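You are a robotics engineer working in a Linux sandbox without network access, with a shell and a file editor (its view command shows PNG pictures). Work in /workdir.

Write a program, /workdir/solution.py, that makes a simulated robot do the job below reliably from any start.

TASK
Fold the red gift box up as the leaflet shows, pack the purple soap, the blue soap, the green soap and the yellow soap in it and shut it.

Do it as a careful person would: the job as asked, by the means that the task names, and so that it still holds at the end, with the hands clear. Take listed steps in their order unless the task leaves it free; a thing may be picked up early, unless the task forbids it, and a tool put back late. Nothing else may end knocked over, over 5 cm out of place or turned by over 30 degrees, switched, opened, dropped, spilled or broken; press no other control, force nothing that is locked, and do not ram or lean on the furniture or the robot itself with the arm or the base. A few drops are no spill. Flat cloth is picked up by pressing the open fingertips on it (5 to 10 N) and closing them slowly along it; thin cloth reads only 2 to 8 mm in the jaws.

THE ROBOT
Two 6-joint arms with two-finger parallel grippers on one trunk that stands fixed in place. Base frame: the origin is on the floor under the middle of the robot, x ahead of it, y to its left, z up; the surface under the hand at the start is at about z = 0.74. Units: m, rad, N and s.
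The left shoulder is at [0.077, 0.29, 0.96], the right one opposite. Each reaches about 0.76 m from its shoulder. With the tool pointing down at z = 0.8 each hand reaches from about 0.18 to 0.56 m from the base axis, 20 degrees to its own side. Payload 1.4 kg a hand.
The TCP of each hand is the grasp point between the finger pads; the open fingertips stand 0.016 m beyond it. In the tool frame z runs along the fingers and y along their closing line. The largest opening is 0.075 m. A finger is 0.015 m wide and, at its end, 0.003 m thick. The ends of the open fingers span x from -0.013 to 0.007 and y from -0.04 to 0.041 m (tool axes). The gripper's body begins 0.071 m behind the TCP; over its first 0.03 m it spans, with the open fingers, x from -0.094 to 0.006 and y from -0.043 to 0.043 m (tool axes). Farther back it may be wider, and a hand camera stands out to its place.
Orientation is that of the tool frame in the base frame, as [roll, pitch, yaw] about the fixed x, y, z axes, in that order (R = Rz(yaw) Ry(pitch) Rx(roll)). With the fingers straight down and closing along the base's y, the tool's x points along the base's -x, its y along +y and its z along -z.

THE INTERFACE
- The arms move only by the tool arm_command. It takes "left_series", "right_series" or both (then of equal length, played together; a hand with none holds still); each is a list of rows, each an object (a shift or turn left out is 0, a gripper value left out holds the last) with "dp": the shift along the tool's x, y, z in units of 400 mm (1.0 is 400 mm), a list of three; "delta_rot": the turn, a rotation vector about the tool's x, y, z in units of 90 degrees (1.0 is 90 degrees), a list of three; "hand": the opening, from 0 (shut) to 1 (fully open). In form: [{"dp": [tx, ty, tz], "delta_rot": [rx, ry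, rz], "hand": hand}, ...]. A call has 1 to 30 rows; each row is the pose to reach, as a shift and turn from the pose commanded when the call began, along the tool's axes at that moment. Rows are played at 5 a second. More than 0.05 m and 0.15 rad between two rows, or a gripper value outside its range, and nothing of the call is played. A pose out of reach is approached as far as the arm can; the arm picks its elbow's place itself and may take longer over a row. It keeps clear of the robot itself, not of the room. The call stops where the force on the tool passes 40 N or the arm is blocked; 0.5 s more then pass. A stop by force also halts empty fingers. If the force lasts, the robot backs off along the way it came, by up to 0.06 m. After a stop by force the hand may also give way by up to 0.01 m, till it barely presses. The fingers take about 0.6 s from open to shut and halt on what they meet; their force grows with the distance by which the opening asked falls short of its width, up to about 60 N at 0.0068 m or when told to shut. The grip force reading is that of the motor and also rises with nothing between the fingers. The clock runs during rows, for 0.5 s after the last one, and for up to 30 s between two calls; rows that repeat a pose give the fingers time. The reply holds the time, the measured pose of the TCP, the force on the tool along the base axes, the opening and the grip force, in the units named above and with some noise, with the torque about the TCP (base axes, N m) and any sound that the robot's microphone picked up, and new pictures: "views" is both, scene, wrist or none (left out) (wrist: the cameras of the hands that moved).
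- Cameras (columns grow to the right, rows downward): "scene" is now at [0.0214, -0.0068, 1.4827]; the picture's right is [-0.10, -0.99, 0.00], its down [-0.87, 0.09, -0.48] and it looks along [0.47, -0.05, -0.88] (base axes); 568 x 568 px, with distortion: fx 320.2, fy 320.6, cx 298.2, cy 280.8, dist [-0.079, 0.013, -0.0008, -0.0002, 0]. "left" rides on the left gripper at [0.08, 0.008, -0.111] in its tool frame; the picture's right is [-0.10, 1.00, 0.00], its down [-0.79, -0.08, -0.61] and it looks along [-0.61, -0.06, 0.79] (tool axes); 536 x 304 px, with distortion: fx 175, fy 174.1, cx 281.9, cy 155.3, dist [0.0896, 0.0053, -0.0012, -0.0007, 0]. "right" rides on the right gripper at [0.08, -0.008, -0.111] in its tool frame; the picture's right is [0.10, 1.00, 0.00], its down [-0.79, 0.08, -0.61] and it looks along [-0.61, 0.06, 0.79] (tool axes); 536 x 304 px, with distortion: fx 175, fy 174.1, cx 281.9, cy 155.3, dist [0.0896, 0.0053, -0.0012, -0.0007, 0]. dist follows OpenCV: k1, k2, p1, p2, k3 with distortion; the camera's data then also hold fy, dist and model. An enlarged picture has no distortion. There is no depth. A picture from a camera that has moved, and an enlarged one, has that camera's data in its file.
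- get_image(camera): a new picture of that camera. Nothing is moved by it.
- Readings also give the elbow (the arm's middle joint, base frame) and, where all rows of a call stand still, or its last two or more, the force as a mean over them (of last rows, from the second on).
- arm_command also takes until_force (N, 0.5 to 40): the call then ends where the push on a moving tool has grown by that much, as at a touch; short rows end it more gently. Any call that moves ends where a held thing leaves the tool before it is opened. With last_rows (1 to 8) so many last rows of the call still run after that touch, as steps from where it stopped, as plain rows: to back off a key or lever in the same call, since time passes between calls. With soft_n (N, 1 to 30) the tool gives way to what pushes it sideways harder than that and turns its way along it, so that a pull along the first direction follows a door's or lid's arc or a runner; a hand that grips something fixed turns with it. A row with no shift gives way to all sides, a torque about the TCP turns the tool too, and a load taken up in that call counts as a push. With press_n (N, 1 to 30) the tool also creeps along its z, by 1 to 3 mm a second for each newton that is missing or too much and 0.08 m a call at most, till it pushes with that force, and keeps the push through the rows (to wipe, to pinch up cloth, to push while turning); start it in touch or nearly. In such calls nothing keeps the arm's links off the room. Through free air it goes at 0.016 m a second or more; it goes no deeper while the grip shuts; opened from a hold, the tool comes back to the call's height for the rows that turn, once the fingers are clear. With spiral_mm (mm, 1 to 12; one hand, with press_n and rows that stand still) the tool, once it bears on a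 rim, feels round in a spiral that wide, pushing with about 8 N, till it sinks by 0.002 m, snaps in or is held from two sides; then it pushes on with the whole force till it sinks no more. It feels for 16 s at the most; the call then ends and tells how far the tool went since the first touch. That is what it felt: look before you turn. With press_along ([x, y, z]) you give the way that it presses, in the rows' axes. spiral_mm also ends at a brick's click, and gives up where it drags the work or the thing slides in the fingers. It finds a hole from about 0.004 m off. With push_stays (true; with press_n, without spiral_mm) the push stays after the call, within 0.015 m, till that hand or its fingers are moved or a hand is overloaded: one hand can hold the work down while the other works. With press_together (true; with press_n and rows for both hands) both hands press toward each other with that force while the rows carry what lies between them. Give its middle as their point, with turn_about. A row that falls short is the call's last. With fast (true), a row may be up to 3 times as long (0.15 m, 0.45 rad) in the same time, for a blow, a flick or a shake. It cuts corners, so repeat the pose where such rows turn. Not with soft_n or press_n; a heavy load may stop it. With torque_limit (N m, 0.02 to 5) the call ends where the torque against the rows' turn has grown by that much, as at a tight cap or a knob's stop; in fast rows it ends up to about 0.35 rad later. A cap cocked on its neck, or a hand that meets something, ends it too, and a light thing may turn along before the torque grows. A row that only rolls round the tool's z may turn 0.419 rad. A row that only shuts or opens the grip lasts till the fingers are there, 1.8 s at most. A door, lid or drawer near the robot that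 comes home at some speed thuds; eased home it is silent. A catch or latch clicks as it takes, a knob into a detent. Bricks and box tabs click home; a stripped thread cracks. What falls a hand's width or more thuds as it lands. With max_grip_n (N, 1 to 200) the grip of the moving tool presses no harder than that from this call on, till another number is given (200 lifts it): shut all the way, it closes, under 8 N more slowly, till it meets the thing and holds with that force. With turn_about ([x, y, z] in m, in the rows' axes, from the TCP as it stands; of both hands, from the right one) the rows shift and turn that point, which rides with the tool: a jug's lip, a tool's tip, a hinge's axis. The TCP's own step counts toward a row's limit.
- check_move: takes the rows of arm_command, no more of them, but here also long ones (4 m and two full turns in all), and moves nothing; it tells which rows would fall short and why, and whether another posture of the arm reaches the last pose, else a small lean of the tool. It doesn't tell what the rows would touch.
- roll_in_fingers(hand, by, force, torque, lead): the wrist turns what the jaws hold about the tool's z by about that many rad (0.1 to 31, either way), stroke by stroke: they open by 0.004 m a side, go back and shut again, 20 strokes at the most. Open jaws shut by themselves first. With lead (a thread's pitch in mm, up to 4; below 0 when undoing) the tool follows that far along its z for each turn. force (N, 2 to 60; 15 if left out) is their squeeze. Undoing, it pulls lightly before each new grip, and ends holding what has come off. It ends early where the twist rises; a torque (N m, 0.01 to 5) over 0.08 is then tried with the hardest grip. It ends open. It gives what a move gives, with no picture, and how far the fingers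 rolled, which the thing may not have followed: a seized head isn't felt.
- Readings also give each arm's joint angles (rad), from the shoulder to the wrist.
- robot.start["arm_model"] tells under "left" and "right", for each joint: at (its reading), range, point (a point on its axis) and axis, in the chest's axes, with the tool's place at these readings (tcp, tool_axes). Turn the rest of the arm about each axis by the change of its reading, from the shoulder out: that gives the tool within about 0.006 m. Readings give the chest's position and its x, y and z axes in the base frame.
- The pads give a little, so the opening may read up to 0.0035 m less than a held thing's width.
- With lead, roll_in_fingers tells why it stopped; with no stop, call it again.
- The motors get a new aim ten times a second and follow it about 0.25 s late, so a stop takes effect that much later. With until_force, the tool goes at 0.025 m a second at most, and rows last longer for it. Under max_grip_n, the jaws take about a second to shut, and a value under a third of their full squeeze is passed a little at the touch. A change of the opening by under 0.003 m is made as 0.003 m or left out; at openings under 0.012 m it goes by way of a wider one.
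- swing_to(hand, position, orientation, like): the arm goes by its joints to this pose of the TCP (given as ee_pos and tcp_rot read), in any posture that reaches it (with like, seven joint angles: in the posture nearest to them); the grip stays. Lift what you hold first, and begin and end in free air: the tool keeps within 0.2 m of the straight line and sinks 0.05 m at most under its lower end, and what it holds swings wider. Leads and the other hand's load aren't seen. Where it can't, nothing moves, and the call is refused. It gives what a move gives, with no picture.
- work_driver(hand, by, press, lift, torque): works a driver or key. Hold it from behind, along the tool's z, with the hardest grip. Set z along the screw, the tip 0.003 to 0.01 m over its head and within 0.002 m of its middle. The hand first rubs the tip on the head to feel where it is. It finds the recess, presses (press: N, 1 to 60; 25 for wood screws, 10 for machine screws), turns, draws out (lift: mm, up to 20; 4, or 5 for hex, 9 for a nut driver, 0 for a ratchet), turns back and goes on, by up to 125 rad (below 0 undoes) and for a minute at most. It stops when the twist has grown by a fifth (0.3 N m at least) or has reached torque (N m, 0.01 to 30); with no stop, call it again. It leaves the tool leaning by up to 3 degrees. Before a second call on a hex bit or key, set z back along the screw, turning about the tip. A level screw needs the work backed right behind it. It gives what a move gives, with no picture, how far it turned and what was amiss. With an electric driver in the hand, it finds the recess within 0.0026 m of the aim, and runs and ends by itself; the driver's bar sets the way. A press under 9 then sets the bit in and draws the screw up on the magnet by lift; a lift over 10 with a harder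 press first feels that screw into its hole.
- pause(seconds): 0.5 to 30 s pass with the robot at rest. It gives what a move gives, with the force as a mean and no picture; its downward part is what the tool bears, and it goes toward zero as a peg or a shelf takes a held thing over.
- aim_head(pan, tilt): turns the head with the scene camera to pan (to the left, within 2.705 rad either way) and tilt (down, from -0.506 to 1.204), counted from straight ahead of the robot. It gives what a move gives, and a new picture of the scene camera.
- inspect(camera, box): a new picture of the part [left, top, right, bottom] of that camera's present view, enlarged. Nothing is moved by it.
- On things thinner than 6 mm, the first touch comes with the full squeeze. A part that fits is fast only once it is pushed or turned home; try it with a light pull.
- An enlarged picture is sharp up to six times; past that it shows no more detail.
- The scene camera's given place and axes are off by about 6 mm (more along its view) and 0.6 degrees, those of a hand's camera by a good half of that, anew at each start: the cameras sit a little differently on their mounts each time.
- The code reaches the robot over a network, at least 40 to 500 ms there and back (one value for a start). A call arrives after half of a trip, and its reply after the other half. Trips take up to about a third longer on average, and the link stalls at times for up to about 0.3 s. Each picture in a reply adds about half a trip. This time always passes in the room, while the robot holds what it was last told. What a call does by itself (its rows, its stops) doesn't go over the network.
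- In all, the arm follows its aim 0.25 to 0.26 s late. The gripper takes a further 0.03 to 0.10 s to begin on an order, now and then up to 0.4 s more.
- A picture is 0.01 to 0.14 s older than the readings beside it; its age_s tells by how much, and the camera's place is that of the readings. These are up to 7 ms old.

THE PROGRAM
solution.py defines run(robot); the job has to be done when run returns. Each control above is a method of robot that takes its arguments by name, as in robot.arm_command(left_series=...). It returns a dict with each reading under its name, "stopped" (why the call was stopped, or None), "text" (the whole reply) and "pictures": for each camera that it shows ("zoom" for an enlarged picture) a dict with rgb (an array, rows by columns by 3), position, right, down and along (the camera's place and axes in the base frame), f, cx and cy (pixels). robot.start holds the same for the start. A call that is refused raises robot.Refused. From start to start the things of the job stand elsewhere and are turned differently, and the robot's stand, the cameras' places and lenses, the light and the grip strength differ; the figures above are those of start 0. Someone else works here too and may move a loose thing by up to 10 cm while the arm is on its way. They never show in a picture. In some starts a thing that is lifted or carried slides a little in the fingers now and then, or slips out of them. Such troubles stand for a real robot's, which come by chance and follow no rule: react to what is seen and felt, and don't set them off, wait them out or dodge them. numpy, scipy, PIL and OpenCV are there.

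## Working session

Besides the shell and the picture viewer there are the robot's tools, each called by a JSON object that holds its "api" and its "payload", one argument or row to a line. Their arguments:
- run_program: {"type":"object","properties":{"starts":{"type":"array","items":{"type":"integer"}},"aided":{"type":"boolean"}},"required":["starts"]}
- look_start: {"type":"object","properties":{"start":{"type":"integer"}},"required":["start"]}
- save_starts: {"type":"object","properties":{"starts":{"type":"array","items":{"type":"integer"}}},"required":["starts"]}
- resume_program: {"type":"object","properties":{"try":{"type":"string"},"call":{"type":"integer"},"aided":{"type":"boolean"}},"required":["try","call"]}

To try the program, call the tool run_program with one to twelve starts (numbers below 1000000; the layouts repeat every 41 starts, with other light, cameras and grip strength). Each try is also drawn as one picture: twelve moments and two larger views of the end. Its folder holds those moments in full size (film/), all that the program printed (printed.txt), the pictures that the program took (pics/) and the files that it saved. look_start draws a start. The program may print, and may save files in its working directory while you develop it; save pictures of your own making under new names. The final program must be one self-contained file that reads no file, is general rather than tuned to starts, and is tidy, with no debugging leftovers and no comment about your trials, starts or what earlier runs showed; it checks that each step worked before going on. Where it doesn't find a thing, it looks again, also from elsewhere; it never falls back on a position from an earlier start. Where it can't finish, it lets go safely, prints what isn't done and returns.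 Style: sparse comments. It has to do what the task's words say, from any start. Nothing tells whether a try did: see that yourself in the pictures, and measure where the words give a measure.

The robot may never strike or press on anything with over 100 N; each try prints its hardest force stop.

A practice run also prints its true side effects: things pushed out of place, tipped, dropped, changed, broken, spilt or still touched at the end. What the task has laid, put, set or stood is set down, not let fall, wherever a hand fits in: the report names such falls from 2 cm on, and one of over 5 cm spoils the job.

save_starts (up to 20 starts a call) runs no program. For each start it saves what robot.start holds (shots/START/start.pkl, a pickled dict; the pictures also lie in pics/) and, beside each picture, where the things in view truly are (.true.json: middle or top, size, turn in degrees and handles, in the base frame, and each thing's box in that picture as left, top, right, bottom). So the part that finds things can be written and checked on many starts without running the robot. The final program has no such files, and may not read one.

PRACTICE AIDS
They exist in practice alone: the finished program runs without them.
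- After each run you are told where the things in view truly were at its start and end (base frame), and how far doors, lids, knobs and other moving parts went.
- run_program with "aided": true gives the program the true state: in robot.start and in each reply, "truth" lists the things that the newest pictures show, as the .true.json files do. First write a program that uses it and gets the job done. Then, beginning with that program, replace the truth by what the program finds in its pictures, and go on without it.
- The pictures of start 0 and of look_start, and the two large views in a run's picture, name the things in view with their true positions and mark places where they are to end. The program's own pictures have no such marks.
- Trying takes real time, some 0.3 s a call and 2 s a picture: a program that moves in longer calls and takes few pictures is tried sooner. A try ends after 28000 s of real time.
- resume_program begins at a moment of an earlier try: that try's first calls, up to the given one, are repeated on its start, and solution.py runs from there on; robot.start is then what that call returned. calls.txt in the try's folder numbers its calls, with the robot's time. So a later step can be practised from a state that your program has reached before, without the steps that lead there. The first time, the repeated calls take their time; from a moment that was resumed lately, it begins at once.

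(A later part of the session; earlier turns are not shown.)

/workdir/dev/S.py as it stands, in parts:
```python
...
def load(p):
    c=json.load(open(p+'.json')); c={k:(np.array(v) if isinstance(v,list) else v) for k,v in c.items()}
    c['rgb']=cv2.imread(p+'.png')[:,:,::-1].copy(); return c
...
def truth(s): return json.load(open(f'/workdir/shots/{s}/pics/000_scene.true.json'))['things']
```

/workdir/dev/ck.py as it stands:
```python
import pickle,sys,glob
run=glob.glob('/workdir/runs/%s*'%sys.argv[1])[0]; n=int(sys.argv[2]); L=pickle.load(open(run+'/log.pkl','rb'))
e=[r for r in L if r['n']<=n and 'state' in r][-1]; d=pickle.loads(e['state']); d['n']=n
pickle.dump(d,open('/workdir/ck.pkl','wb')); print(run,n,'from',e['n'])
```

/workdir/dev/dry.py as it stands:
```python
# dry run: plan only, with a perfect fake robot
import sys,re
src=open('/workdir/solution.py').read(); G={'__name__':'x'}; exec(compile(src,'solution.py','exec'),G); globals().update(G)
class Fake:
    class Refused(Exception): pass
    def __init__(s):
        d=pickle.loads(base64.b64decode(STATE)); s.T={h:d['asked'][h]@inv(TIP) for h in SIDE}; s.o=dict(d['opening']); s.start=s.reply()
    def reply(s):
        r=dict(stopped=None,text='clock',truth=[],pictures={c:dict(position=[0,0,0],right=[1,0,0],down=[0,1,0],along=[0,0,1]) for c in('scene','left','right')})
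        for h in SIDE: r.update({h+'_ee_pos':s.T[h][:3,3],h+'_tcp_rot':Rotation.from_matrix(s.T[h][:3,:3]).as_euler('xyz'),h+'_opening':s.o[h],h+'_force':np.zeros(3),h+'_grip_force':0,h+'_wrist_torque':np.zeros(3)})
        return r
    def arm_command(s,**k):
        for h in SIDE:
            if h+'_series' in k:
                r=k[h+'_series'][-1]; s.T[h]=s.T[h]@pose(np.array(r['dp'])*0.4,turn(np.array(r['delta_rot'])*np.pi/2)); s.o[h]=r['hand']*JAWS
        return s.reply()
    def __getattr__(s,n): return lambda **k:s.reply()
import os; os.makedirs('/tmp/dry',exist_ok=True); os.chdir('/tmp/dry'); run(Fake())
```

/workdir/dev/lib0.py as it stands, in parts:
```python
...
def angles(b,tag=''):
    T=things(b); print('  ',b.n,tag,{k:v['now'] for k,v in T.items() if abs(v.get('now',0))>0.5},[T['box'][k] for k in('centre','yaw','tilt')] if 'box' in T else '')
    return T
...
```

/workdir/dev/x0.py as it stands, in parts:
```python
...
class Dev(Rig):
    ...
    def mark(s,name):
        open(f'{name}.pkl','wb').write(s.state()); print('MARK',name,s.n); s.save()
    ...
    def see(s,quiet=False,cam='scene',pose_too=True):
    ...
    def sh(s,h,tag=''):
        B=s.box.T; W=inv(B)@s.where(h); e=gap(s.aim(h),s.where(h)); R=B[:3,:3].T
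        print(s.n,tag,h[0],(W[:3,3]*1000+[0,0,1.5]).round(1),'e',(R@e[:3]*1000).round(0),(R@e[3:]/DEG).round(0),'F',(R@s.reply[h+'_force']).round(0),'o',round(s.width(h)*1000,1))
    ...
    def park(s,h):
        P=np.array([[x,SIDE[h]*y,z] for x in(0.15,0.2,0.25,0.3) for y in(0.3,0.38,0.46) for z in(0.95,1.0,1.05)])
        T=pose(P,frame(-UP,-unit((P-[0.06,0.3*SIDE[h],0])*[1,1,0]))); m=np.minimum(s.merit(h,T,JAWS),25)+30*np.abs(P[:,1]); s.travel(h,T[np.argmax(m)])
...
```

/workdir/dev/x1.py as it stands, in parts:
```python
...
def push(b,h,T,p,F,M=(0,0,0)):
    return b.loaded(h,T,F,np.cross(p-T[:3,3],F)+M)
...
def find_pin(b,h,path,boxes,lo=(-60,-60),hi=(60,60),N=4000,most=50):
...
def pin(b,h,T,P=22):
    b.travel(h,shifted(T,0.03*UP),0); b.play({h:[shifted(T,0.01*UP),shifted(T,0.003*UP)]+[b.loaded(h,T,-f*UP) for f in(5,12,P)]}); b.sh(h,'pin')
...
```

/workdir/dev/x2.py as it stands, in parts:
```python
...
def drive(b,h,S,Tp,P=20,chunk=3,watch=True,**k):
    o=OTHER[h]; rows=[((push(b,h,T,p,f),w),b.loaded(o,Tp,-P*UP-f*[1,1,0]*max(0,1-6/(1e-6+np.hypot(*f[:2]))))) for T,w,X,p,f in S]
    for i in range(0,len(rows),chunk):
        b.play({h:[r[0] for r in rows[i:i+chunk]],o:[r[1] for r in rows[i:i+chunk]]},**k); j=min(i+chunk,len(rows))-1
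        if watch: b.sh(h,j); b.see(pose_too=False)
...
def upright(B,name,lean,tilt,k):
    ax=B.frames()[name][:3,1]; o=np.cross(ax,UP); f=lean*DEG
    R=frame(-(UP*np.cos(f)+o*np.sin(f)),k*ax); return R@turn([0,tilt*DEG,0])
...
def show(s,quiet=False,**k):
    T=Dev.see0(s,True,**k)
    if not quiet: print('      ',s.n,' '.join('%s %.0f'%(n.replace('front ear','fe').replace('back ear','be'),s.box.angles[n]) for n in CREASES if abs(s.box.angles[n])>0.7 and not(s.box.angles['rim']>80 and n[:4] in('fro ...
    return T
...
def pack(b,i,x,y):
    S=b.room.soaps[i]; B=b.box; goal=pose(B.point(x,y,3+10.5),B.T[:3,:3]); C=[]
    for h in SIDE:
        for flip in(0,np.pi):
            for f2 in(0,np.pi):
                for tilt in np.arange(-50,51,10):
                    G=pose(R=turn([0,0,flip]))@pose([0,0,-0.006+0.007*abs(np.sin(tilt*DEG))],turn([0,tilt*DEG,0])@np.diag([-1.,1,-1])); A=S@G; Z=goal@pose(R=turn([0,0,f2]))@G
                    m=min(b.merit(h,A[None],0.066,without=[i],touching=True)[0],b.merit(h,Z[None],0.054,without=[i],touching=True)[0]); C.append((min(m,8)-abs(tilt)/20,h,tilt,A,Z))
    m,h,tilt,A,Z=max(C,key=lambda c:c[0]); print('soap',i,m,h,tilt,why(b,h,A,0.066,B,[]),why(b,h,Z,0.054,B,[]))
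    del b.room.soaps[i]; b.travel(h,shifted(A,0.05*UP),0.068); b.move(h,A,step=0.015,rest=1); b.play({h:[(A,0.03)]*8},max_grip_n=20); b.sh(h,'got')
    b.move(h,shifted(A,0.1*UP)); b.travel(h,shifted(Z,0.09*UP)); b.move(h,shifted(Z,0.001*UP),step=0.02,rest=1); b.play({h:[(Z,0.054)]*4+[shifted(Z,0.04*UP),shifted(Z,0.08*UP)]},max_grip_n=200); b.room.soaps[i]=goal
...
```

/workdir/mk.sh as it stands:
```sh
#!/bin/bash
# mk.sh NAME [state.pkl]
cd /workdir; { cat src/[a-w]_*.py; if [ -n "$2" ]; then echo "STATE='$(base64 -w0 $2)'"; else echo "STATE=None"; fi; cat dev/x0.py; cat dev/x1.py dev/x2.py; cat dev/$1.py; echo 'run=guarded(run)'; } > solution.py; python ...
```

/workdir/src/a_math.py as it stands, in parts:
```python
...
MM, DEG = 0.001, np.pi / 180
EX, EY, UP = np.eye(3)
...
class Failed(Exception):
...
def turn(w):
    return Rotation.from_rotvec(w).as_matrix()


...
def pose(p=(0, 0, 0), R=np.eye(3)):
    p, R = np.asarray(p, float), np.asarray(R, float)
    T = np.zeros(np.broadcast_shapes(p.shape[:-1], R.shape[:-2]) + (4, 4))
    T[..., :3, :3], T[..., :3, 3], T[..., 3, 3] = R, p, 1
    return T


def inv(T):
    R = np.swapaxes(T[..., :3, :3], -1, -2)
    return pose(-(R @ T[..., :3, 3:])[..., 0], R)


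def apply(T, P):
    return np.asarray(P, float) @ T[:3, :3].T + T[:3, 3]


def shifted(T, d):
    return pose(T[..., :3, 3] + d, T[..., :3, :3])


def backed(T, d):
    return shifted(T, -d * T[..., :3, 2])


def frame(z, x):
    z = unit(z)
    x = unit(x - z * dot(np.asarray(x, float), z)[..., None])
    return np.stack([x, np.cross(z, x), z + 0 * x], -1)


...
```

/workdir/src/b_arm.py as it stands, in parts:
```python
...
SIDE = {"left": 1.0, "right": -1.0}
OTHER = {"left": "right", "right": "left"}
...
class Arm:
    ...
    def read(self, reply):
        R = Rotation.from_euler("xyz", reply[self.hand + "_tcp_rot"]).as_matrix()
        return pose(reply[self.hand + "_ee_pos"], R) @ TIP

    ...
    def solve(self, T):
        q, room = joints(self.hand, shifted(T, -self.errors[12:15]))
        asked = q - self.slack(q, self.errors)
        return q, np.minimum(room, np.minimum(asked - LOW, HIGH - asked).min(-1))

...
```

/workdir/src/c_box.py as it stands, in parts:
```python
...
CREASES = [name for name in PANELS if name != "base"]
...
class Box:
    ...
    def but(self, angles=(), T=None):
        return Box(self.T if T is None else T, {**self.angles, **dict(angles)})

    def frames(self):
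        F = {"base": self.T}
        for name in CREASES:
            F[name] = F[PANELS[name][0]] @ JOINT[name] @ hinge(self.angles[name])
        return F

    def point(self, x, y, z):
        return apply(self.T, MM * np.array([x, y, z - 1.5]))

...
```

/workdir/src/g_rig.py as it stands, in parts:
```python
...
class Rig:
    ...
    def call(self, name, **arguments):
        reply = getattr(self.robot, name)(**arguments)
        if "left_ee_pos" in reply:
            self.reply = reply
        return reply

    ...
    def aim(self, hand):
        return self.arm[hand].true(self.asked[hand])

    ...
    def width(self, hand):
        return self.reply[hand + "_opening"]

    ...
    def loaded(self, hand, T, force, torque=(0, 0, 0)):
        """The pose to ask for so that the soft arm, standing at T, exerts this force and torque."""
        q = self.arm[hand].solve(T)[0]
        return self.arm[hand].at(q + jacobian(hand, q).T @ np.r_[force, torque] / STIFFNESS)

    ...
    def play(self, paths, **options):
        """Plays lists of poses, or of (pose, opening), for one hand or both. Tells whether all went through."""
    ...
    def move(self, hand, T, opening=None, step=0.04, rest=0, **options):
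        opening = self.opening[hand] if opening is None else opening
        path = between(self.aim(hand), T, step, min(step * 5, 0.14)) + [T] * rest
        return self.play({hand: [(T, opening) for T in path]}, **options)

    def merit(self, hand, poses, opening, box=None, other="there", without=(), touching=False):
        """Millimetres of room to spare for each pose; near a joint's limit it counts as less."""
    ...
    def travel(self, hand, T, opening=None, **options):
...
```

View /workdir/runs/052_start26/film.png

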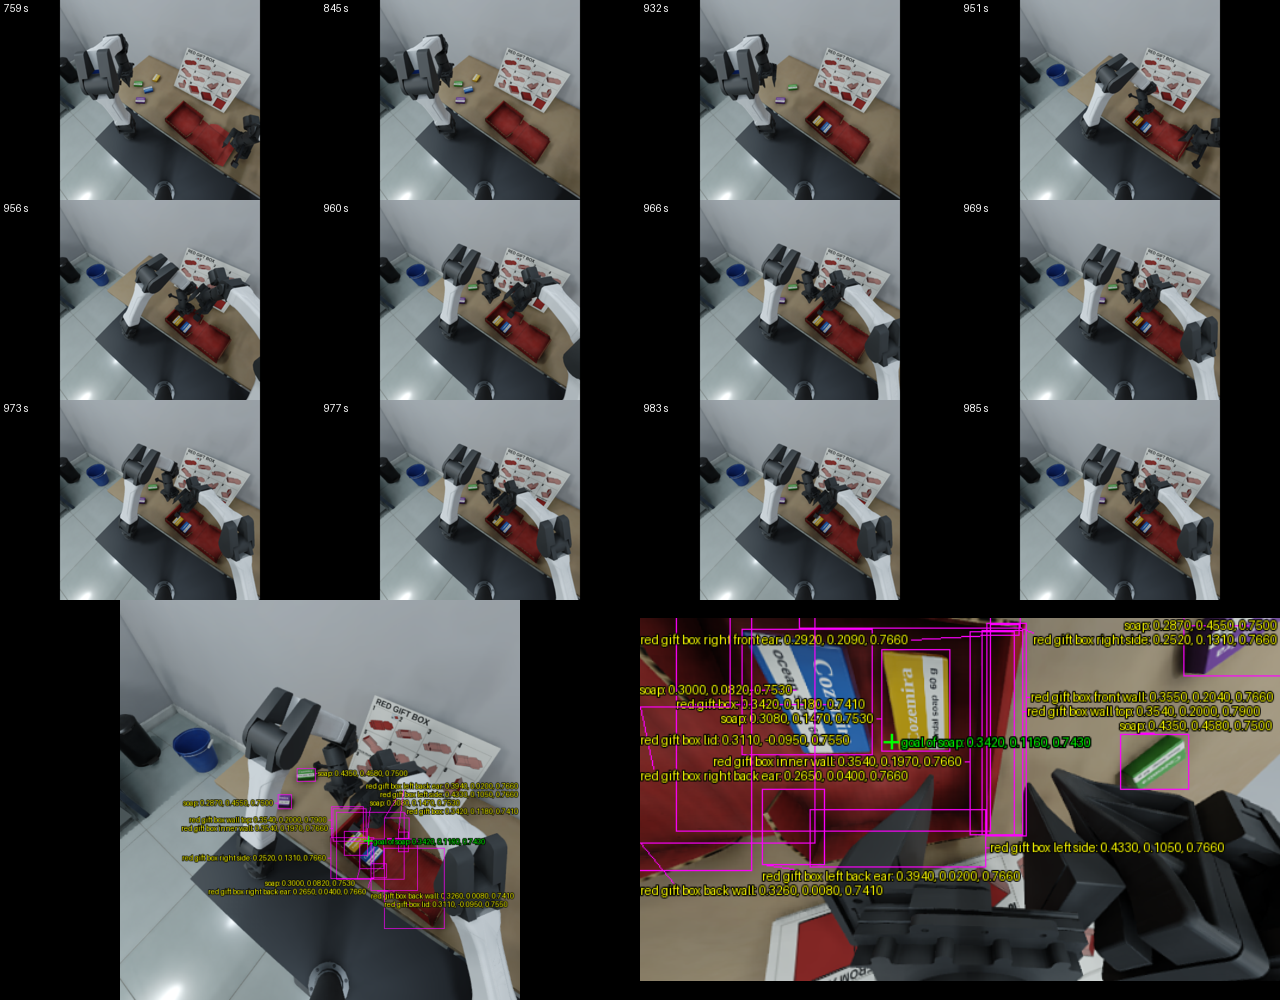

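```bash
cd /workdir; python - <<'E'
import pickle,numpy as np
np.set_printoptions(precision=3,suppress=True,linewidth=200)
L=pickle.load(open('runs/052_start26/log.pkl','rb'))
for r in L:
    if 466<=r['n']<=497 and r['name']=='arm_command': print(r['n'],r['clock'],r['left_opening'],r['left_grip_force'],r['left_ee_pos'],r['left_force'],[l for l in r['text'].split('\n') if not l.startswith(('left_','right_','chest','head pan','clock','stops'))])
E
```

```text
466 850.1 0.0677 0.1 [0.2874, 0.4641, 0.8111] [-0.7, 0.5, 1.7] ["left joints allow a turn about the tool's z of: [0.524, -3.665]"]
467 852.1 0.0677 0.0 [0.2867, 0.4645, 0.7611] [0.2, 0.1, 1.1] ["left joints allow a turn about the tool's z of: [0.524, -3.665]"]
468 856.2 0.0437 16.9 [0.2866, 0.4646, 0.7606] [-0.3, -1.0, 0.1] ["left joints allow a turn about the tool's z of: [0.524, -3.665]"]
469 857.9 0.0354 0.0 [0.2863, 0.463, 0.86] [-1.4, -0.9, -1.0] ["left joints allow a turn about the tool's z of: [0.524, -3.665]", 'stopped in row 3 (left hand): the held thing left the tool; the commanded pose is now the measured one']
470 859.5 0.0294 0.1 [0.2866, 0.463, 0.86] [-0.4, 0.3, 0.2] ["left joints allow a turn about the tool's z of: [0.524, -3.665]"]
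471 862.5 0.0294 0.1 [0.3652, 0.066, 0.8577] [-4.3, 2.7, 0.0] ["left joints allow a turn about the tool's z of: [2.618, -1.571]"]
472 864.6 0.0294 0.0 [0.365, 0.0644, 0.7683] [-0.1, 1.1, 0.6] ["left joints allow a turn about the tool's z of: [2.618, -1.571]"]
473 866.8 0.0544 0.1 [0.3641, 0.0672, 0.8461] [3.5, -2.8, -1.0] ["left joints allow a turn about the tool's z of: [2.618, -1.571]"]
474 872.1 0.0683 0.1 [0.3987, 0.478, 0.8137] [-2.2, -1.1, -0.3] ["left joints allow a turn about the tool's z of: [4.189, 0.0]"]
475 874.1 0.0683 0.1 [0.3996, 0.4792, 0.7663] [-0.2, 0.7, 0.5] ["left joints allow a turn about the tool's z of: [4.189, 0.0]"]
476 878.4 0.0439 16.3 [0.3996, 0.479, 0.7657] [-0.6, -0.2, 0.8] ["left joints allow a turn about the tool's z of: [4.189, 0.0]"]
477 880.0 0.0439 16.0 [0.3985, 0.4786, 0.8646] [4.3, 1.3, -2.6] ["left joints allow a turn about the tool's z of: [4.189, 0.0]"]
478 885.0 0.0439 16.1 [0.2906, 0.0745, 0.857] [2.4, -2.0, -1.4] ["left joints allow a turn about the tool's z of: [2.793, -1.396]"]
479 887.1 0.0439 15.6 [0.2904, 0.0739, 0.7689] [0.5, -0.3, 0.8] ["left joints allow a turn about the tool's z of: [2.793, -1.396]"]
480 889.2 0.0537 0.0 [0.2896, 0.0768, 0.8471] [-0.8, -0.1, -1.8] ["left joints allow a turn about the tool's z of: [2.793, -1.396]"]
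481 893.2 0.0678 0.0 [0.3921, 0.5838, 0.8099] [-3.3, -2.7, 0.6] ["left joints allow a turn about the tool's z of: [0.349, -3.84]"]
482 895.2 0.0678 0.2 [0.3923, 0.5849, 0.7624] [-1.0, 0.0, 0.8] ["left joints allow a turn about the tool's z of: [0.349, -3.84]"]
483 899.3 0.0437 16.2 [0.3927, 0.5844, 0.7623] [-0.2, -0.1, 2.5] ["left joints allow a turn about the tool's z of: [0.349, -3.84]"]
484 900.9 0.0437 16.4 [0.393, 0.5825, 0.8582] [-0.4, 0.4, -2.0] ["left joints allow a turn about the tool's z of: [0.349, -3.84]"]
485 903.2 0.032 0.1 [0.4387, 0.3868, 0.8594] [-1.6, 0.0, -0.7] ["left joints allow a turn about the tool's z of: [1.222, -2.967]", 'stopped in row 5 (left hand): the held thing left the tool; the commanded pose is now the measured one']
486 905.8 0.0287 0.1 [0.3749, 0.1319, 0.8541] [-2.9, 0.9, -0.3] ["left joints allow a turn about the tool's z of: [2.443, -1.745]"]
487 907.9 0.0287 0.1 [0.375, 0.1322, 0.7662] [0.0, 0.0, 0.2] ["left joints allow a turn about the tool's z of: [2.443, -1.745]"]
488 910.1 0.0537 0.0 [0.3747, 0.1326, 0.8437] [0.0, 0.6, -2.2] ["left joints allow a turn about the tool's z of: [2.443, -1.745]"]
489 913.3 0.0678 0.0 [0.5217, 0.4984, 0.813] [-4.9, -2.3, 1.5] ["left joints allow a turn about the tool's z of: [1.92, -2.269]"]
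490 915.2 0.0678 0.0 [0.5219, 0.4995, 0.7637] [-7.0, -2.8, 1.1] ["left joints allow a turn about the tool's z of: [1.92, -2.269]"]
491 919.4 0.0437 15.9 [0.5224, 0.4994, 0.7639] [-0.4, 0.1, -0.8] ["left joints allow a turn about the tool's z of: [1.92, -2.269]"]
492 921.2 0.0435 16.0 [0.5232, 0.4989, 0.864] [-8.0, -3.4, -0.4] ["left joints allow a turn about the tool's z of: [1.92, -2.269]"]
493 924.5 0.0435 16.5 [0.2978, 0.1417, 0.8553] [1.1, -1.4, -2.4] ["left joints allow a turn about the tool's z of: [2.618, -1.571]"]
494 926.7 0.0435 16.7 [0.2976, 0.141, 0.7684] [1.1, -1.1, 2.7] ["left joints allow a turn about the tool's z of: [2.618, -1.571]"]
495 928.8 0.0536 0.0 [0.2959, 0.1402, 0.8463] [0.6, -0.9, -2.8] ["left joints allow a turn about the tool's z of: [2.618, -1.571]"]
496 931.6 0.0536 0.0 [0.2513, 0.4616, 0.9674] [1.5, 1.6, 0.9] ["left joints allow a turn about the tool's z of: [2.094, -2.094]"]
```

```bash
cd /workdir
cat >> dev/x2.py <<'E'
def pinch_lift(b,h,k,Tp,top=35):
    B=b.box; o=OTHER[h]; S=[]; l0=B.angles['lid']
    for a in np.linspace(0,top,8):
        X=B.but({'back':a,'lid':l0*max(0,1-a/15)}); F=X.frames()['flap']; T=pose(apply(F,[0.02,0,0]),frame(-F[:3,0],k*F[:3,1])); S.append(T)
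    b.travel(h,backed(S[0],0.04),0.03); b.move(h,S[0],step=0.015,rest=1); b.play({h:[(S[0],0)]*4}); b.sh(h,'pinched')
    b.play({h:[b.loaded(h,T,2*UP+2*B.T[:3,1]) for T in S[1:]]}); b.see(pose_too=False); b.play({h:S[-2:-4:-1]+[(S[-4],0.03)]*3+[backed(S[-4],0.04)]}); b.see(pose_too=False)
def lid_steps(B,l0,l1,k,along=0):
    b0,d0=B.angles['back'],B.angles['lid']
    key=[(b0,d0)]+[(a,d0) for a in(20,28,37,47,58) if a>b0+3]+[(68,3),(76,8),(82,14),(86,22),(88,32),(90,42),(90,52),(90,61),(90,69),(90,76),(90,82),(90,87),(90,90)]; S=[]
    for n,an in enumerate(key):
        a=sum(an); X=B.but(zip(('back','lid'),an)); F=X.frames()['lid']; R=upright(B,'back',np.interp(a,[30,110],[l0,l1]),0,k); w=0.066
        c=R[:,1]*np.sign(R[:,1]@np.cross(F[:3,1],UP)); edge=apply(F,[0.1645,along*MM,-1.5*MM]); d=np.interp(a,[70,120],[20,22])*MM
        on=F[:3,0]@c>0; tip=edge+d*(R[:,2] if on else -F[:3,0]); p=edge if on else tip
        T=pose(tip-c*w/2,R); f=0.25/0.18*min(1,n/2)*F[:3,2]-np.interp(a,[15,50],[3,0])*F[:3,0]
        S.append((T,w,X,p,f))
    return S
def shut(b):
    B=b.box; W=['lid','flap','wing+','wing-','back']; h='right'; o='left'; k=-1; l0,l1=25,25
    S=lid_steps(B.but({'back':15,'lid':0}),l0,l1,k); n=len(S)-9
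    soaps=b.room.soaps; b.room.soaps={}; Tp,mp=find_pin(b,o,[(s[0],s[1]) for s in S[:n]],[s[2] for s in S[:n:2]],(20,-35),(45,-15)); Tp=shifted(Tp,0.021*UP); print('pin',mp,Tp[:3,2])
    b.park(h); pin(b,o,Tp,12); pinch_lift(b,h,k,Tp); S=lid_steps(b.box,l0,l1,k); n=len(S)-9
    T0=shifted(S[0][0],0.006*B.T[:3,1]); b.travel(h,backed(T0,0.07),S[0][1]); b.move(h,T0,step=0.02)
    drive(b,h,S[:n],Tp,P=12,chunk=3); b.mark('held')
    b.play({o:[b.loaded(o,Tp,-4*UP),Tp,shifted(Tp,0.03*UP),shifted(Tp,0.05*UP-0.03*B.T[:3,1]),shifted(Tp,0.05*UP-0.07*B.T[:3,1]),shifted(Tp,0.05*UP-0.11*B.T[:3,1]),shifted(Tp,0.05*UP-0.15*B.T[:3,1])]}); b.see(pose_too=False)
    for T,w,X,p,f in S[n:]: b.play({h:[push(b,h,T,p,f)]}); b.see(pose_too=False)
    b.play({h:[push(b,h,T,p,-8*UP)]*3}); b.sh(h,'pressed'); b.see(pose_too=False); b.mark('down')
    for z in(2,8,20,50): b.play({h:[shifted(T,z*MM*UP)]*2}); b.see(pose_too=False)
def show(s,quiet=False,**k):
    T=Dev.see0(s,True,**k)
    if not quiet: print('      ',s.n,' '.join('%s %.0f'%(n.replace('front ear','fe').replace('back ear','be'),s.box.angles[n]) for n in CREASES if abs(s.box.angles[n])>0.7 and not(s.box.angles['rim']>80 and n[:4] in('fron','rim','inne','side'))),[T['box'][k] for k in('centre','yaw','tilt')] if 'box' in T else '',s.reply.get('sounds',''))
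    return T
Dev.see=show
E
sed -i "s/b.play({h:\[(A,0.03)\]\*8},max_grip_n=20)/b.play({h:[(A,0.0)]*4},max_grip_n=200)/" dev/x2.py
cat > dev/p11.py <<'E'
def run(robot):
    b=Dev(robot); b.see(); r=b.call('get_image',camera='scene'); b.room.soaps={i:pose(t['centre'],turn([0,0,t['yaw']*DEG])) for i,t in enumerate(t for t in r['truth'] if t['name']=='soap')}
    for i,(x,y) in zip([i for i in b.room.soaps if b.room.soaps[i][1,3]>0.3],((-37,42),(-37,-25))): pack(b,i,x,y)
    b.park('left'); b.see(); b.mark('packed'); shut(b)
E
python dev/ck.py 052 497; ./mk.sh p11 ck.pkl; python dev/dry.py 2>&1 | grep -v '^  \|^[0-9]* ' | cut -c1-100
```

```text
/workdir/runs/052_start26 497 from 497
MARK packed 501
pin 14.218817418563233 [-0.293 -0.494 -0.818]
MARK held 521
MARK down 543
```

{"api": "resume_program", "payload": {
  "try": "052_start26",
  "call": 497,
  "aided": true
}}

```text
start 26: the program ran to its end; ended at 947 s after 7 calls; force stops 0; side effects: soap was let fall 4 cm into its place; picture: runs/053_start26/film.png
truly, at the start (base frame, m): red gift box middle [0.345, 0.168, 0.741], turned 169.0 degrees; soap middle [0.288, 0.456, 0.75], turned -57.0 degrees; red gift box inside top [0.345, 0.166, 0.743], turned 169.0 degrees; soap middle [0.395, 0.471, 0.75], turned 144.0 degrees; soap middle [0.395, 0.575, 0.75], turned -58.0 degrees; soap middle [0.527, 0.494, 0.75], turned -169.0 degrees; red gift box back wall middle [0.325, 0.059, 0.741], turned to -0.0 degrees (shut 90.0, open 0.0); red gift box lid middle [0.305, -0.045, 0.741], turned to 0.0 degrees (shut 90.0, open 0.0); red gift box right back ear middle [0.211, 0.081, 0.741], turned to 0.0 degrees (shut 90.0, open 0.0); red gift box right lid wing middle [0.201, -0.028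, 0.741], turned to 0.0 degrees (shut 90.0, open 0.0); red gift box left lid wing middle [0.408, -0.068, 0.741], turned to 0.0 degrees (shut 90.0, open 0.0); red gift box lid flap middle [0.286, -0.144, 0.741], turned to 0.0 degrees (shut 90.0, open 0.0); red gift box right side middle [0.231, 0.189, 0.741], turned to 0.0 degrees (shut 90.0, open 0.0); red gift box left back ear middle [0.438, 0.038, 0.741], turned to 0.0 degrees (shut 90.0, open 0.0); red gift box left side middle [0.459, 0.146, 0.741], turned to 0.0 degrees (shut 90.0, open 0.0); red gift box front wall middle [0.366, 0.276, 0.741], turned to -0.0 degrees (shut 90.0, open 0.0)
truly, at the end (base frame, m): red gift box middle [0.34, 0.117, 0.741], turned 171.0 degrees; soap middle [0.369, 0.07, 0.753], turned -9.0 degrees; red gift box inside top [0.34, 0.115, 0.743], turned 171.0 degrees; soap middle [0.394, 0.47, 0.75], turned 144.0 degrees; soap middle [0.437, -0.029, 0.752], turned 12.0 degrees; soap middle [0.527, 0.494, 0.75], turned -169.0 degrees; red gift box left back ear middle [0.39, 0.018, 0.766], turned to 77.2 degrees (shut 90.0, open 0.0); red gift box left lid wing middle [0.387, -0.114, 0.76], turned to 98.1 degrees (shut 90.0, open 0.0); red gift box left side middle [0.431, 0.102, 0.766], turned to 88.9 degrees (shut 90.0, open 0.0); red gift box back wall middle [0.322, 0.007, 0.741], turned to 0.0 degrees (shut 90.0, open 0.0); red gift box lid middle [0.305, -0.097, 0.741], turned to -0.0 degrees (shut 90.0, open 0.0); red gift box right back ear middle [0.261, 0.041, 0.766], turned to 79.9 degrees (shut 90.0, open 0.0); red gift box lid flap middle [0.292, -0.174, 0.761], turned to 97.7 degrees (shut 90.0, open 0.0); red gift box right lid wing middle [0.22, -0.086, 0.76],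 turned to 94.5 degrees (shut 90.0, open 0.0); gift box leaflet middle [0.64, 0.125, 0.875], turned -90.0 degrees; red gift box wall top middle [0.354, 0.199, 0.79], turned to 85.1 degrees (shut 90.0, open 0.0)
truly, parts that move: red gift box back wall turns from 90 (shut) to 0 (open) degrees: -0 at the start, -0.1 to 0.1 on the way, 0 at the end; red gift box lid turns from 90 (shut) to 0 (open) degrees: 0 at the start, -0.1 to 0 on the way, -0 at the end; red gift box right back ear turns from 90 (shut) to 0 (open) degrees: 0 at the start, 0 to 79.9 on the way, 79.9 at the end; red gift box right lid wing turns from 90 (shut) to 0 (open) degrees: 0 at the start, 0 to 94.5 on the way, 94.5 at the end; red gift box left lid wing turns from 90 (shut) to 0 (open) degrees: 0 at the start, 0 to 98.1 on the way, 98.1 at the end; red gift box lid flap turns from 90 (shut) to 0 (open) degrees: 0 at the start, 0 to 97.7 on the way, 97.7 at the end; red gift box right side turns from 90 (shut) to 0 (open) degrees: 0 at the start, 0 to 89.6 on the way, 89.6 at the end; red gift box left back ear turns from 90 (shut) to 0 (open) degrees: 0 at the start, 0 to 77.2 on the way, 77.2 at the end
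       498 flap 98 be+ 80 wing+ 94 be- 77 wing- 98 [[0.34, 0.117, 0.741], 171.0, 0] 
soap 1 7.5 left -10 room 77 leaf 149 plate 161 box 99 q [-0.5  0.6  1.9  0.5  1.4 -1.1] room 85 leaf 124 plate 68 box 13 q [0.6 0.6 1.9 0.5 1.6 0.5]
502 got l [  35.6 -173.5    1.5] e [ 34. 184.  -4.] [-1. -0. 20.] F [-2. -0. -0.] o 0.0
  ! 504 left hand out of reach, approached as far as the arm can: row 9 (row 9: the arm can't take that pose from this posture; short by 0.012 m and 0.017 rad)
FAILED cut
```

```bash
cd /workdir
cat >> dev/x2.py <<'E'
def soaps_now(b):
    r=b.call('get_image',camera='scene'); b.room.soaps={i:pose(t['centre'],turn([0,0,t['yaw']*DEG])) for i,t in enumerate(t for t in r['truth'] if t['name']=='soap')}
    return [i for i,T in b.room.soaps.items() if np.abs(apply(inv(b.box.T),T[:3,3])[:2]).max()>0.09]
def pack(b,i,x,y):
    S=b.room.soaps[i]; B=b.box; goal=pose(B.point(x,y,3+10.5),B.T[:3,:3]); C=[]
    for h in SIDE:
        for flip in(0,np.pi):
            for f2 in(0,np.pi):
                for tilt in np.arange(-50,51,10):
                    G=pose(R=turn([0,0,flip]))@pose([0,0,-0.006+0.007*abs(np.sin(tilt*DEG))],turn([0,tilt*DEG,0])@np.diag([-1.,1,-1])); A=S@G; Z=goal@pose(R=turn([0,0,f2]))@G
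                    m=min(b.merit(h,A[None],0.066,without=[i],touching=True)[0],b.merit(h,Z[None],0.054,without=[i],touching=True)[0]); C.append((min(m,8)-abs(tilt)/20,h,tilt,A,Z))
    m,h,tilt,A,Z=max(C,key=lambda c:c[0]); print('soap',i,round(m,1),h,tilt)
    del b.room.soaps[i]; b.travel(h,shifted(A,0.05*UP),0.068); b.move(h,A,step=0.015,rest=1); b.play({h:[(A,0.0)]*4}); print('grip',b.reply[h+'_grip_force'])
    for f in(lambda:b.move(h,shifted(A,0.06*UP)),lambda:b.travel(h,shifted(Z,0.06*UP)),lambda:b.move(h,shifted(Z,0.001*UP),step=0.02,rest=1)):
        f()
        if b.width(h)<0.04: print('LOST'); b.move(h,shifted(b.aim(h),0.05*UP)); b.park(h); return False
    b.play({h:[(Z,0.054)]*4+[shifted(Z,0.04*UP),shifted(Z,0.08*UP)]}); b.room.soaps[i]=goal; b.park(h); return True
E
cat > dev/p11.py <<'E'
def run(robot):
    b=Dev(robot); b.see(); T,hf=b.room.leaflet[0]; T[1,3]=0.125; hf[1]=0.22; spots=[(37,-25),(-37,-25),(37,42),(-37,42)]
    for _ in range(8):
        out=soaps_now(b)
        if not out or not spots: break
        if pack(b,out[0],*spots[0]): spots.pop(0)
    b.see(); b.mark('packed'); shut(b)
E
python dev/ck.py 051 464; ./mk.sh p11 ck.pkl; python dev/dry.py 2>&1 | grep -v '^  \|^[0-9]* ' | cut -c1-100
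```

```text
/workdir/runs/051_start26 464 from 464
MARK packed 467
pin 14.218817418563233 [-0.293 -0.494 -0.818]
MARK held 487
MARK down 509
```

{"api": "resume_program", "payload": {
  "try": "051_start26",
  "call": 464,
  "aided": true
}}

```text
start 26: the program ran to its end; ended at 966 s after 54 calls; force stops 0; side effects: gift box flap is still touched; gift lavender is still touched; picture: runs/054_start26/film.png
truly, at the start (base frame, m): red gift box middle [0.345, 0.168, 0.741], turned 169.0 degrees; soap middle [0.288, 0.456, 0.75], turned -57.0 degrees; red gift box inside top [0.345, 0.166, 0.743], turned 169.0 degrees; soap middle [0.395, 0.471, 0.75], turned 144.0 degrees; soap middle [0.395, 0.575, 0.75], turned -58.0 degrees; soap middle [0.527, 0.494, 0.75], turned -169.0 degrees; red gift box back wall middle [0.325, 0.059, 0.741], turned to -0.0 degrees (shut 90.0, open 0.0); red gift box lid middle [0.305, -0.045, 0.741], turned to 0.0 degrees (shut 90.0, open 0.0); red gift box right back ear middle [0.211, 0.081, 0.741], turned to 0.0 degrees (shut 90.0, open 0.0); red gift box right lid wing middle [0.201, -0.028, 0.741], turned to 0.0 degrees (shut 90.0, open 0.0); red gift box left lid wing middle [0.408, -0.068, 0.741], turned to 0.0 degrees (shut 90.0, open 0.0); red gift box lid flap middle [0.286, -0.144, 0.741], turned to 0.0 degrees (shut 90.0, open 0.0); red gift box right side middle [0.231, 0.189, 0.741], turned to 0.0 degrees (shut 90.0, open 0.0); red gift box left back ear middle [0.438, 0.038, 0.741], turned to 0.0 degrees (shut 90.0, open 0.0); red gift box left side middle [0.459, 0.146, 0.741], turned to 0.0 degrees (shut 90.0, open 0.0); red gift box front wall middle [0.366, 0.276, 0.741], turned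 to -0.0 degrees (shut 90.0, open 0.0)
truly, at the end (base frame, m): red gift box middle [0.341, 0.115, 0.741], turned 171.0 degrees; soap middle [0.308, 0.145, 0.753], turned -9.0 degrees; red gift box inside top [0.341, 0.113, 0.743], turned 171.0 degrees; soap middle [0.381, 0.134, 0.753], turned -9.0 degrees; soap middle [0.299, 0.08, 0.753], turned -8.0 degrees; soap middle [0.372, 0.069, 0.753], turned 172.0 degrees; red gift box lid flap middle [0.301, -0.145, 0.853], turned to 94.4 degrees (shut 90.0, open 0.0); red gift box inner wall middle [0.354, 0.194, 0.766], turned to 94.0 degrees (shut 90.0, open 0.0); red gift box wall top middle [0.354, 0.198, 0.79], turned to 85.1 degrees (shut 90.0, open 0.0); red gift box front wall middle [0.355, 0.201, 0.766], turned to 89.4 degrees (shut 90.0, open 0.0); red gift box right side middle [0.251, 0.129, 0.766], turned to 89.6 degrees (shut 90.0, open 0.0); red gift box lid middle [0.31, -0.086, 0.796], turned to 13.1 degrees (shut 90.0, open 0.0); red gift box left lid wing middle [0.394, -0.093, 0.813], turned to 98.1 degrees (shut 90.0, open 0.0); red gift box right lid wing middle [0.226, -0.066, 0.813], turned to 94.5 degrees (shut 90.0, open 0.0); red gift box left side middle [0.432, 0.101, 0.766], turned to 88.9 degrees (shut 90.0, open 0.0); red gift box right back ear middle [0.263, 0.038, 0.766], turned to 79.9 degrees (shut 90.0, open 0.0)
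truly, parts that move: red gift box back wall turns from 90 (shut) to 0 (open) degrees: -0 at the start, -0.1 to -0 on the way, 0 at the end; red gift box lid turns from 90 (shut) to 0 (open) degrees: 0 at the start, 0 to 13.1 on the way, 13.1 at the end; red gift box right back ear turns from 90 (shut) to 0 (open) degrees: 0 at the start, 0 to 79.9 on the way, 79.9 at the end; red gift box right lid wing turns from 90 (shut) to 0 (open) degrees: 0 at the start, 0 to 94.5 on the way, 94.5 at the end; red gift box left lid wing turns from 90 (shut) to 0 (open) degrees: 0 at the start, 0 to 98.1 on the way, 98.1 at the end; red gift box lid flap turns from 90 (shut) to 0 (open) degrees: 0 at the start, 0 to 97.7 on the way, 94.4 at the end; red gift box right side turns from 90 (shut) to 0 (open) degrees: 0 at the start, 0 to 89.6 on the way, 89.6 at the end; red gift box left back ear turns from 90 (shut) to 0 (open) degrees: 0 at the start, 0 to 77.2 on the way, 77.2 at the end
       465 flap 98 be+ 80 wing+ 94 be- 77 wing- 98 [[0.342, 0.116, 0.742], 172.0, 0] 
soap 0 3.4 left 0
grip 55.2
  ! 470 stopped in row 2 (left hand): the held thing left the tool; the commanded pose is now the measured one
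LOST
soap 0 3.4 left 0
grip 54.9
soap 1 3.4 left 0
grip 54.9
soap 2 7.6 left 0
grip 54.9
soap 3 7.5 left -10
grip 55.2
       511 flap 98 be+ 80 wing+ 94 be- 77 wing- 98 [[0.342, 0.116, 0.741], 172.0, 0] 
MARK packed 511
pin 15.23970303336139 [-0.293 -0.494 -0.818]
514 pin l [ 21.7 -20.1  26. ] e [2. 6. 6.] [ 2. -1.  1.] F [ 1. -0. 12.] o 0.0
517 pinched r [ -1.6 296.3  21. ] e [-1.  1. -0.] [ 0.  0. -0.] F [0. 0. 1.] o 2.0
  ! 518 right hand out of reach, approached as far as the arm can: row 6 (row 6: joint 4 at its end (1 is at the shoulder); short by 0.011 m and 0.052 rad)
FAILED cut
```

```bash
cd /workdir; python - <<'E'
s=open('dev/x2.py').read()
s=s.replace("T=pose(apply(F,[0.02,0,0]),frame(-F[:3,0],k*F[:3,1])); S.append(T)","G=B.but({'back':0.3*a-8,'lid':0}).frames()['flap']; T=pose(apply(F,[0.02,0,0]),frame(-G[:3,0],k*G[:3,1])); S.append(T)")
s=s.replace("b.play({h:[(S[0],0)]*4}); b.sh(h,'pinched')","b.play({h:[(S[0],0)]*4}); b.sh(h,'pinched'); print([round(x) for x in b.arm[h].solve(np.array(S))[1]*80])")
open('dev/x2.py','w').write(s)
E
./mk.sh p11 ck.pkl; python dev/dry.py 2>&1 | grep -v '^  \|^[0-9]* ' | cut -c1-100
```

```text
MARK packed 467
pin 14.218817418563233 [-0.293 -0.494 -0.818]
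[72, 71, 63, 56, 49, 42, 34, 27]
MARK held 487
MARK down 509
```

{"api": "resume_program", "payload": {
  "try": "051_start26",
  "call": 464,
  "aided": true
}}

```text
start 26: the program ran to its end; ended at 957 s after 51 calls; force stops 1, the hardest at 40 N; side effects: gift lavender is still touched; picture: runs/055_start26/film.png
truly, at the start (base frame, m): red gift box middle [0.345, 0.168, 0.741], turned 169.0 degrees; soap middle [0.288, 0.456, 0.75], turned -57.0 degrees; red gift box inside top [0.345, 0.166, 0.743], turned 169.0 degrees; soap middle [0.395, 0.471, 0.75], turned 144.0 degrees; soap middle [0.395, 0.575, 0.75], turned -58.0 degrees; soap middle [0.527, 0.494, 0.75], turned -169.0 degrees; red gift box back wall middle [0.325, 0.059, 0.741], turned to -0.0 degrees (shut 90.0, open 0.0); red gift box lid middle [0.305, -0.045, 0.741], turned to 0.0 degrees (shut 90.0, open 0.0); red gift box right back ear middle [0.211, 0.081, 0.741], turned to 0.0 degrees (shut 90.0, open 0.0); red gift box right lid wing middle [0.201, -0.028, 0.741], turned to 0.0 degrees (shut 90.0, open 0.0); red gift box left lid wing middle [0.408, -0.068, 0.741], turned to 0.0 degrees (shut 90.0, open 0.0); red gift box lid flap middle [0.286, -0.144, 0.741], turned to 0.0 degrees (shut 90.0, open 0.0); red gift box right side middle [0.231, 0.189, 0.741], turned to 0.0 degrees (shut 90.0, open 0.0); red gift box left back ear middle [0.438, 0.038, 0.741], turned to 0.0 degrees (shut 90.0, open 0.0); red gift box left side middle [0.459, 0.146, 0.741], turned to 0.0 degrees (shut 90.0, open 0.0); red gift box front wall middle [0.366, 0.276, 0.741], turned to -0.0 degrees (shut 90.0, open 0.0)
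truly, at the end (base frame, m): red gift box middle [0.342, 0.116, 0.741], turned 171.0 degrees; soap middle [0.308, 0.145, 0.753], turned -8.0 degrees; red gift box inside top [0.341, 0.114, 0.743], turned 171.0 degrees; soap middle [0.383, 0.133, 0.753], turned -9.0 degrees; soap middle [0.299, 0.082, 0.753], turned -8.0 degrees; soap middle [0.374, 0.07, 0.753], turned 172.0 degrees; red gift box lid flap middle [0.297, -0.182, 0.769], turned to 78.0 degrees (shut 90.0, open 0.0); red gift box inner wall middle [0.354, 0.194, 0.766], turned to 94.0 degrees (shut 90.0, open 0.0); red gift box wall top middle [0.354, 0.198, 0.79], turned to 85.1 degrees (shut 90.0, open 0.0); red gift box front wall middle [0.355, 0.201, 0.766], turned to 89.4 degrees (shut 90.0, open 0.0); red gift box lid middle [0.309, -0.098, 0.746], turned to 2.8 degrees (shut 90.0, open 0.0); red gift box right front ear middle [0.292, 0.207, 0.766], turned to 89.6 degrees (shut 90.0, open 0.0); red gift box right side middle [0.251, 0.129, 0.766], turned to 89.5 degrees (shut 90.0, open 0.0); red gift box left front ear middle [0.416, 0.189, 0.766], turned to 89.6 degrees (shut 90.0, open 0.0); red gift box left lid wing middle [0.392, -0.113, 0.764], turned to 98.1 degrees (shut 90.0, open 0.0); red gift box right lid wing middle [0.224, -0.088, 0.764], turned to 94.5 degrees (shut 90.0, open 0.0)
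truly, parts that move: red gift box back wall turns from 90 (shut) to 0 (open) degrees: -0 at the start, -0.1 to -0 on the way, 0 at the end; red gift box lid turns from 90 (shut) to 0 (open) degrees: 0 at the start, 0 to 21.2 on the way, 2.8 at the end; red gift box right back ear turns from 90 (shut) to 0 (open) degrees: 0 at the start, 0 to 80 on the way, 79.9 at the end; red gift box right lid wing turns from 90 (shut) to 0 (open) degrees: 0 at the start, 0 to 94.5 on the way, 94.5 at the end; red gift box left lid wing turns from 90 (shut) to 0 (open) degrees: 0 at the start, 0 to 98.1 on the way, 98.1 at the end; red gift box lid flap turns from 90 (shut) to 0 (open) degrees: 0 at the start, 0 to 97.7 on the way, 78 at the end; red gift box right side turns from 90 (shut) to 0 (open) degrees: 0 at the start, 0 to 89.6 on the way, 89.5 at the end; red gift box left back ear turns from 90 (shut) to 0 (open) degrees: 0 at the start, 0 to 77.5 on the way, 77.5 at the end
       465 flap 98 be+ 80 wing+ 94 be- 77 wing- 98 [[0.342, 0.116, 0.742], 172.0, 0] 
soap 0 3.4 left 0
grip 55.2
soap 1 3.4 left 0
grip 55.3
soap 2 7.6 left 0
grip 54.4
soap 3 7.5 left -10
grip 54.8
       503 flap 98 be+ 80 wing+ 94 be- 77 wing- 98 [[0.342, 0.116, 0.741], 172.0, 0] 
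MARK packed 503
pin 15.23970303336139 [-0.293 -0.494 -0.818]
506 pin l [ 22.4 -20.9  26. ] e [3. 6. 6.] [ 2. -1.  1.] F [-2. -1. 12.] o 0.0
509 pinched r [ -0.5 297.9  22.8] e [-0.  3.  1.] [ 1.  0. -0.] F [-1.  1.  2.] o 2.2
[72, 71, 63, 56, 49, 42, 34, 27]
       511 lid 21 flap 64 be+ 80 wing+ 94 be- 77 wing- 98 [[0.342, 0.116, 0.741], 171.0, 0] 
       513 lid 3 flap 78 be+ 80 wing+ 94 be- 78 wing- 98 [[0.342, 0.116, 0.741], 171.0, 0] 
  ! 515 stopped in row 4 (right hand): the force on the tool passed its limit at 40 N (the readings are from after the stop); the commanded pose is now the measured one
FAILED cut
```

```bash
cd /workdir; cat >> dev/x2.py <<'E'
def lid_steps(B,l0,l1,k,along=0,N=6):
    b0,d0=B.angles['back'],B.angles['lid']; first=b0+d0<4
    key=[(b0,d0)]*4+[(b0+a,max(d0,a*0.6)) for a in(1,3,6,10,14)]
    if not first: key+=[(22,max(d0,11)),(32,max(d0,12)),(44,max(d0,13)),(56,14),(68,15),(78,17),(85,22),(88,32),(90,42),(90,52),(90,61),(90,69),(90,76),(90,82),(90,87),(90,90)]
    S=[]; D=min(20,max(0,163*np.sin((b0+d0)*DEG)+48*np.sin(b0*DEG)-2))
    for n,an in enumerate(key):
        a=sum(an); X=B.but(zip(('back','lid'),an)); F=X.frames()['lid']; R=upright(B,'back',np.interp(a,[30,110],[l0,l1]),0,k); w=0.066
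        c=R[:,1]*np.sign(R[:,1]@np.cross(F[:3,1],UP)); edge=apply(F,[0.1645,along*MM,-1.5*MM]); d=np.interp(a,[70,120],[D,22])*MM
        on=F[:3,0]@c>0; tip=edge+d*(R[:,2] if on else -F[:3,0]); p=edge if on else tip
        T=pose(tip-c*w/2,R); f=0.25/0.18*min(1,(a-b0-d0)/14)*F[:3,2]-np.interp(a,[30,70],[N,0])*F[:3,0]
        if n<4: f=-UP*[5,5,5,2][n]*first-F[:3,0]*[0,0.5,1.1,1.1][n]*N
        if n==0: T=shifted(T,0.005*F[:3,0])
        S.append((T,w,X,p,f))
    return S
def see_back(b):
    b.see(quiet=True,pose_too=False); L=b.truth.get('lid')
    if L:
        z=L['centre'][2]-0.7415; l=b.box.angles['lid']*DEG; y=apply(inv(b.box.T),L['centre'])[1]-0.0865
        b.box.angles['back']=(np.arctan2(z,y)-np.arctan2(0.0816*np.sin(l),0.048+0.0816*np.cos(l)))/DEG
    print('    ',b.n,{k:round(b.box.angles[k],1) for k in('back','lid','flap','wing+','wing-')},[b.truth['box'][k] for k in('centre','yaw','tilt')] if 'box' in b.truth else '')
def shut(b):
    B=b.box; h='right'; o='left'; k=-1; l0,l1=20,20
    S=lid_steps(B.but({'back':0,'lid':10}),l0,l1,k); n=len(S)-8
    soaps=b.room.soaps; b.room.soaps={}; Tp,mp=find_pin(b,o,[(s[0],s[1]) for s in S[:n]],[s[2] for s in S[:n:2]],(20,-35),(45,-15)); Tp=shifted(Tp,0.021*UP); print('pin',mp,Tp[:3,2])
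    b.park(h); pin(b,o,Tp,12)
    for i in range(3):
        S=lid_steps(b.box,l0,l1,k,N=6 if i==0 else 3); T0=shifted(S[0][0],0.003*B.T[:3,1])
        if i==0: b.travel(h,shifted(T0,0.06*UP+0.005*B.T[:3,1]),S[0][1])
        b.play({h:[shifted(T0,0.03*UP+0.008*B.T[:3,1]),shifted(T0,0.012*UP),shifted(T0,0.004*UP),T0]})
        if len(S)>12: break
        drive(b,h,S[1:],Tp,P=12,chunk=30,watch=False); see_back(b); b.play({h:[shifted(S[-1][0],0.02*B.T[:3,1]),shifted(S[-2][0],0.03*B.T[:3,1])]}); see_back(b)
        if i==0 and b.box.angles['lid']+b.box.angles['back']<4: raise Failed('flat')
    for j in range(1,n,3): drive(b,h,S[j:min(n,j+3)],Tp,P=12,watch=False); see_back(b)
    b.play({o:[b.loaded(o,Tp,-4*UP),Tp,shifted(Tp,0.03*UP),shifted(Tp,0.05*UP-0.03*B.T[:3,1]),shifted(Tp,0.05*UP-0.07*B.T[:3,1]),shifted(Tp,0.05*UP-0.11*B.T[:3,1]),shifted(Tp,0.05*UP-0.15*B.T[:3,1])]}); see_back(b)
    for T,w,X,p,f in S[n:]: b.play({h:[push(b,h,T,p,f)]}); see_back(b)
    b.play({h:[push(b,h,T,p,-8*UP)]*3}); b.sh(h,'pressed'); see_back(b); b.mark('down')
    for z in(2,8,20,50): b.play({h:[shifted(T,z*MM*UP)]*2}); see_back(b)
E
./mk.sh p11 ck.pkl
```

```text
(no output)
```

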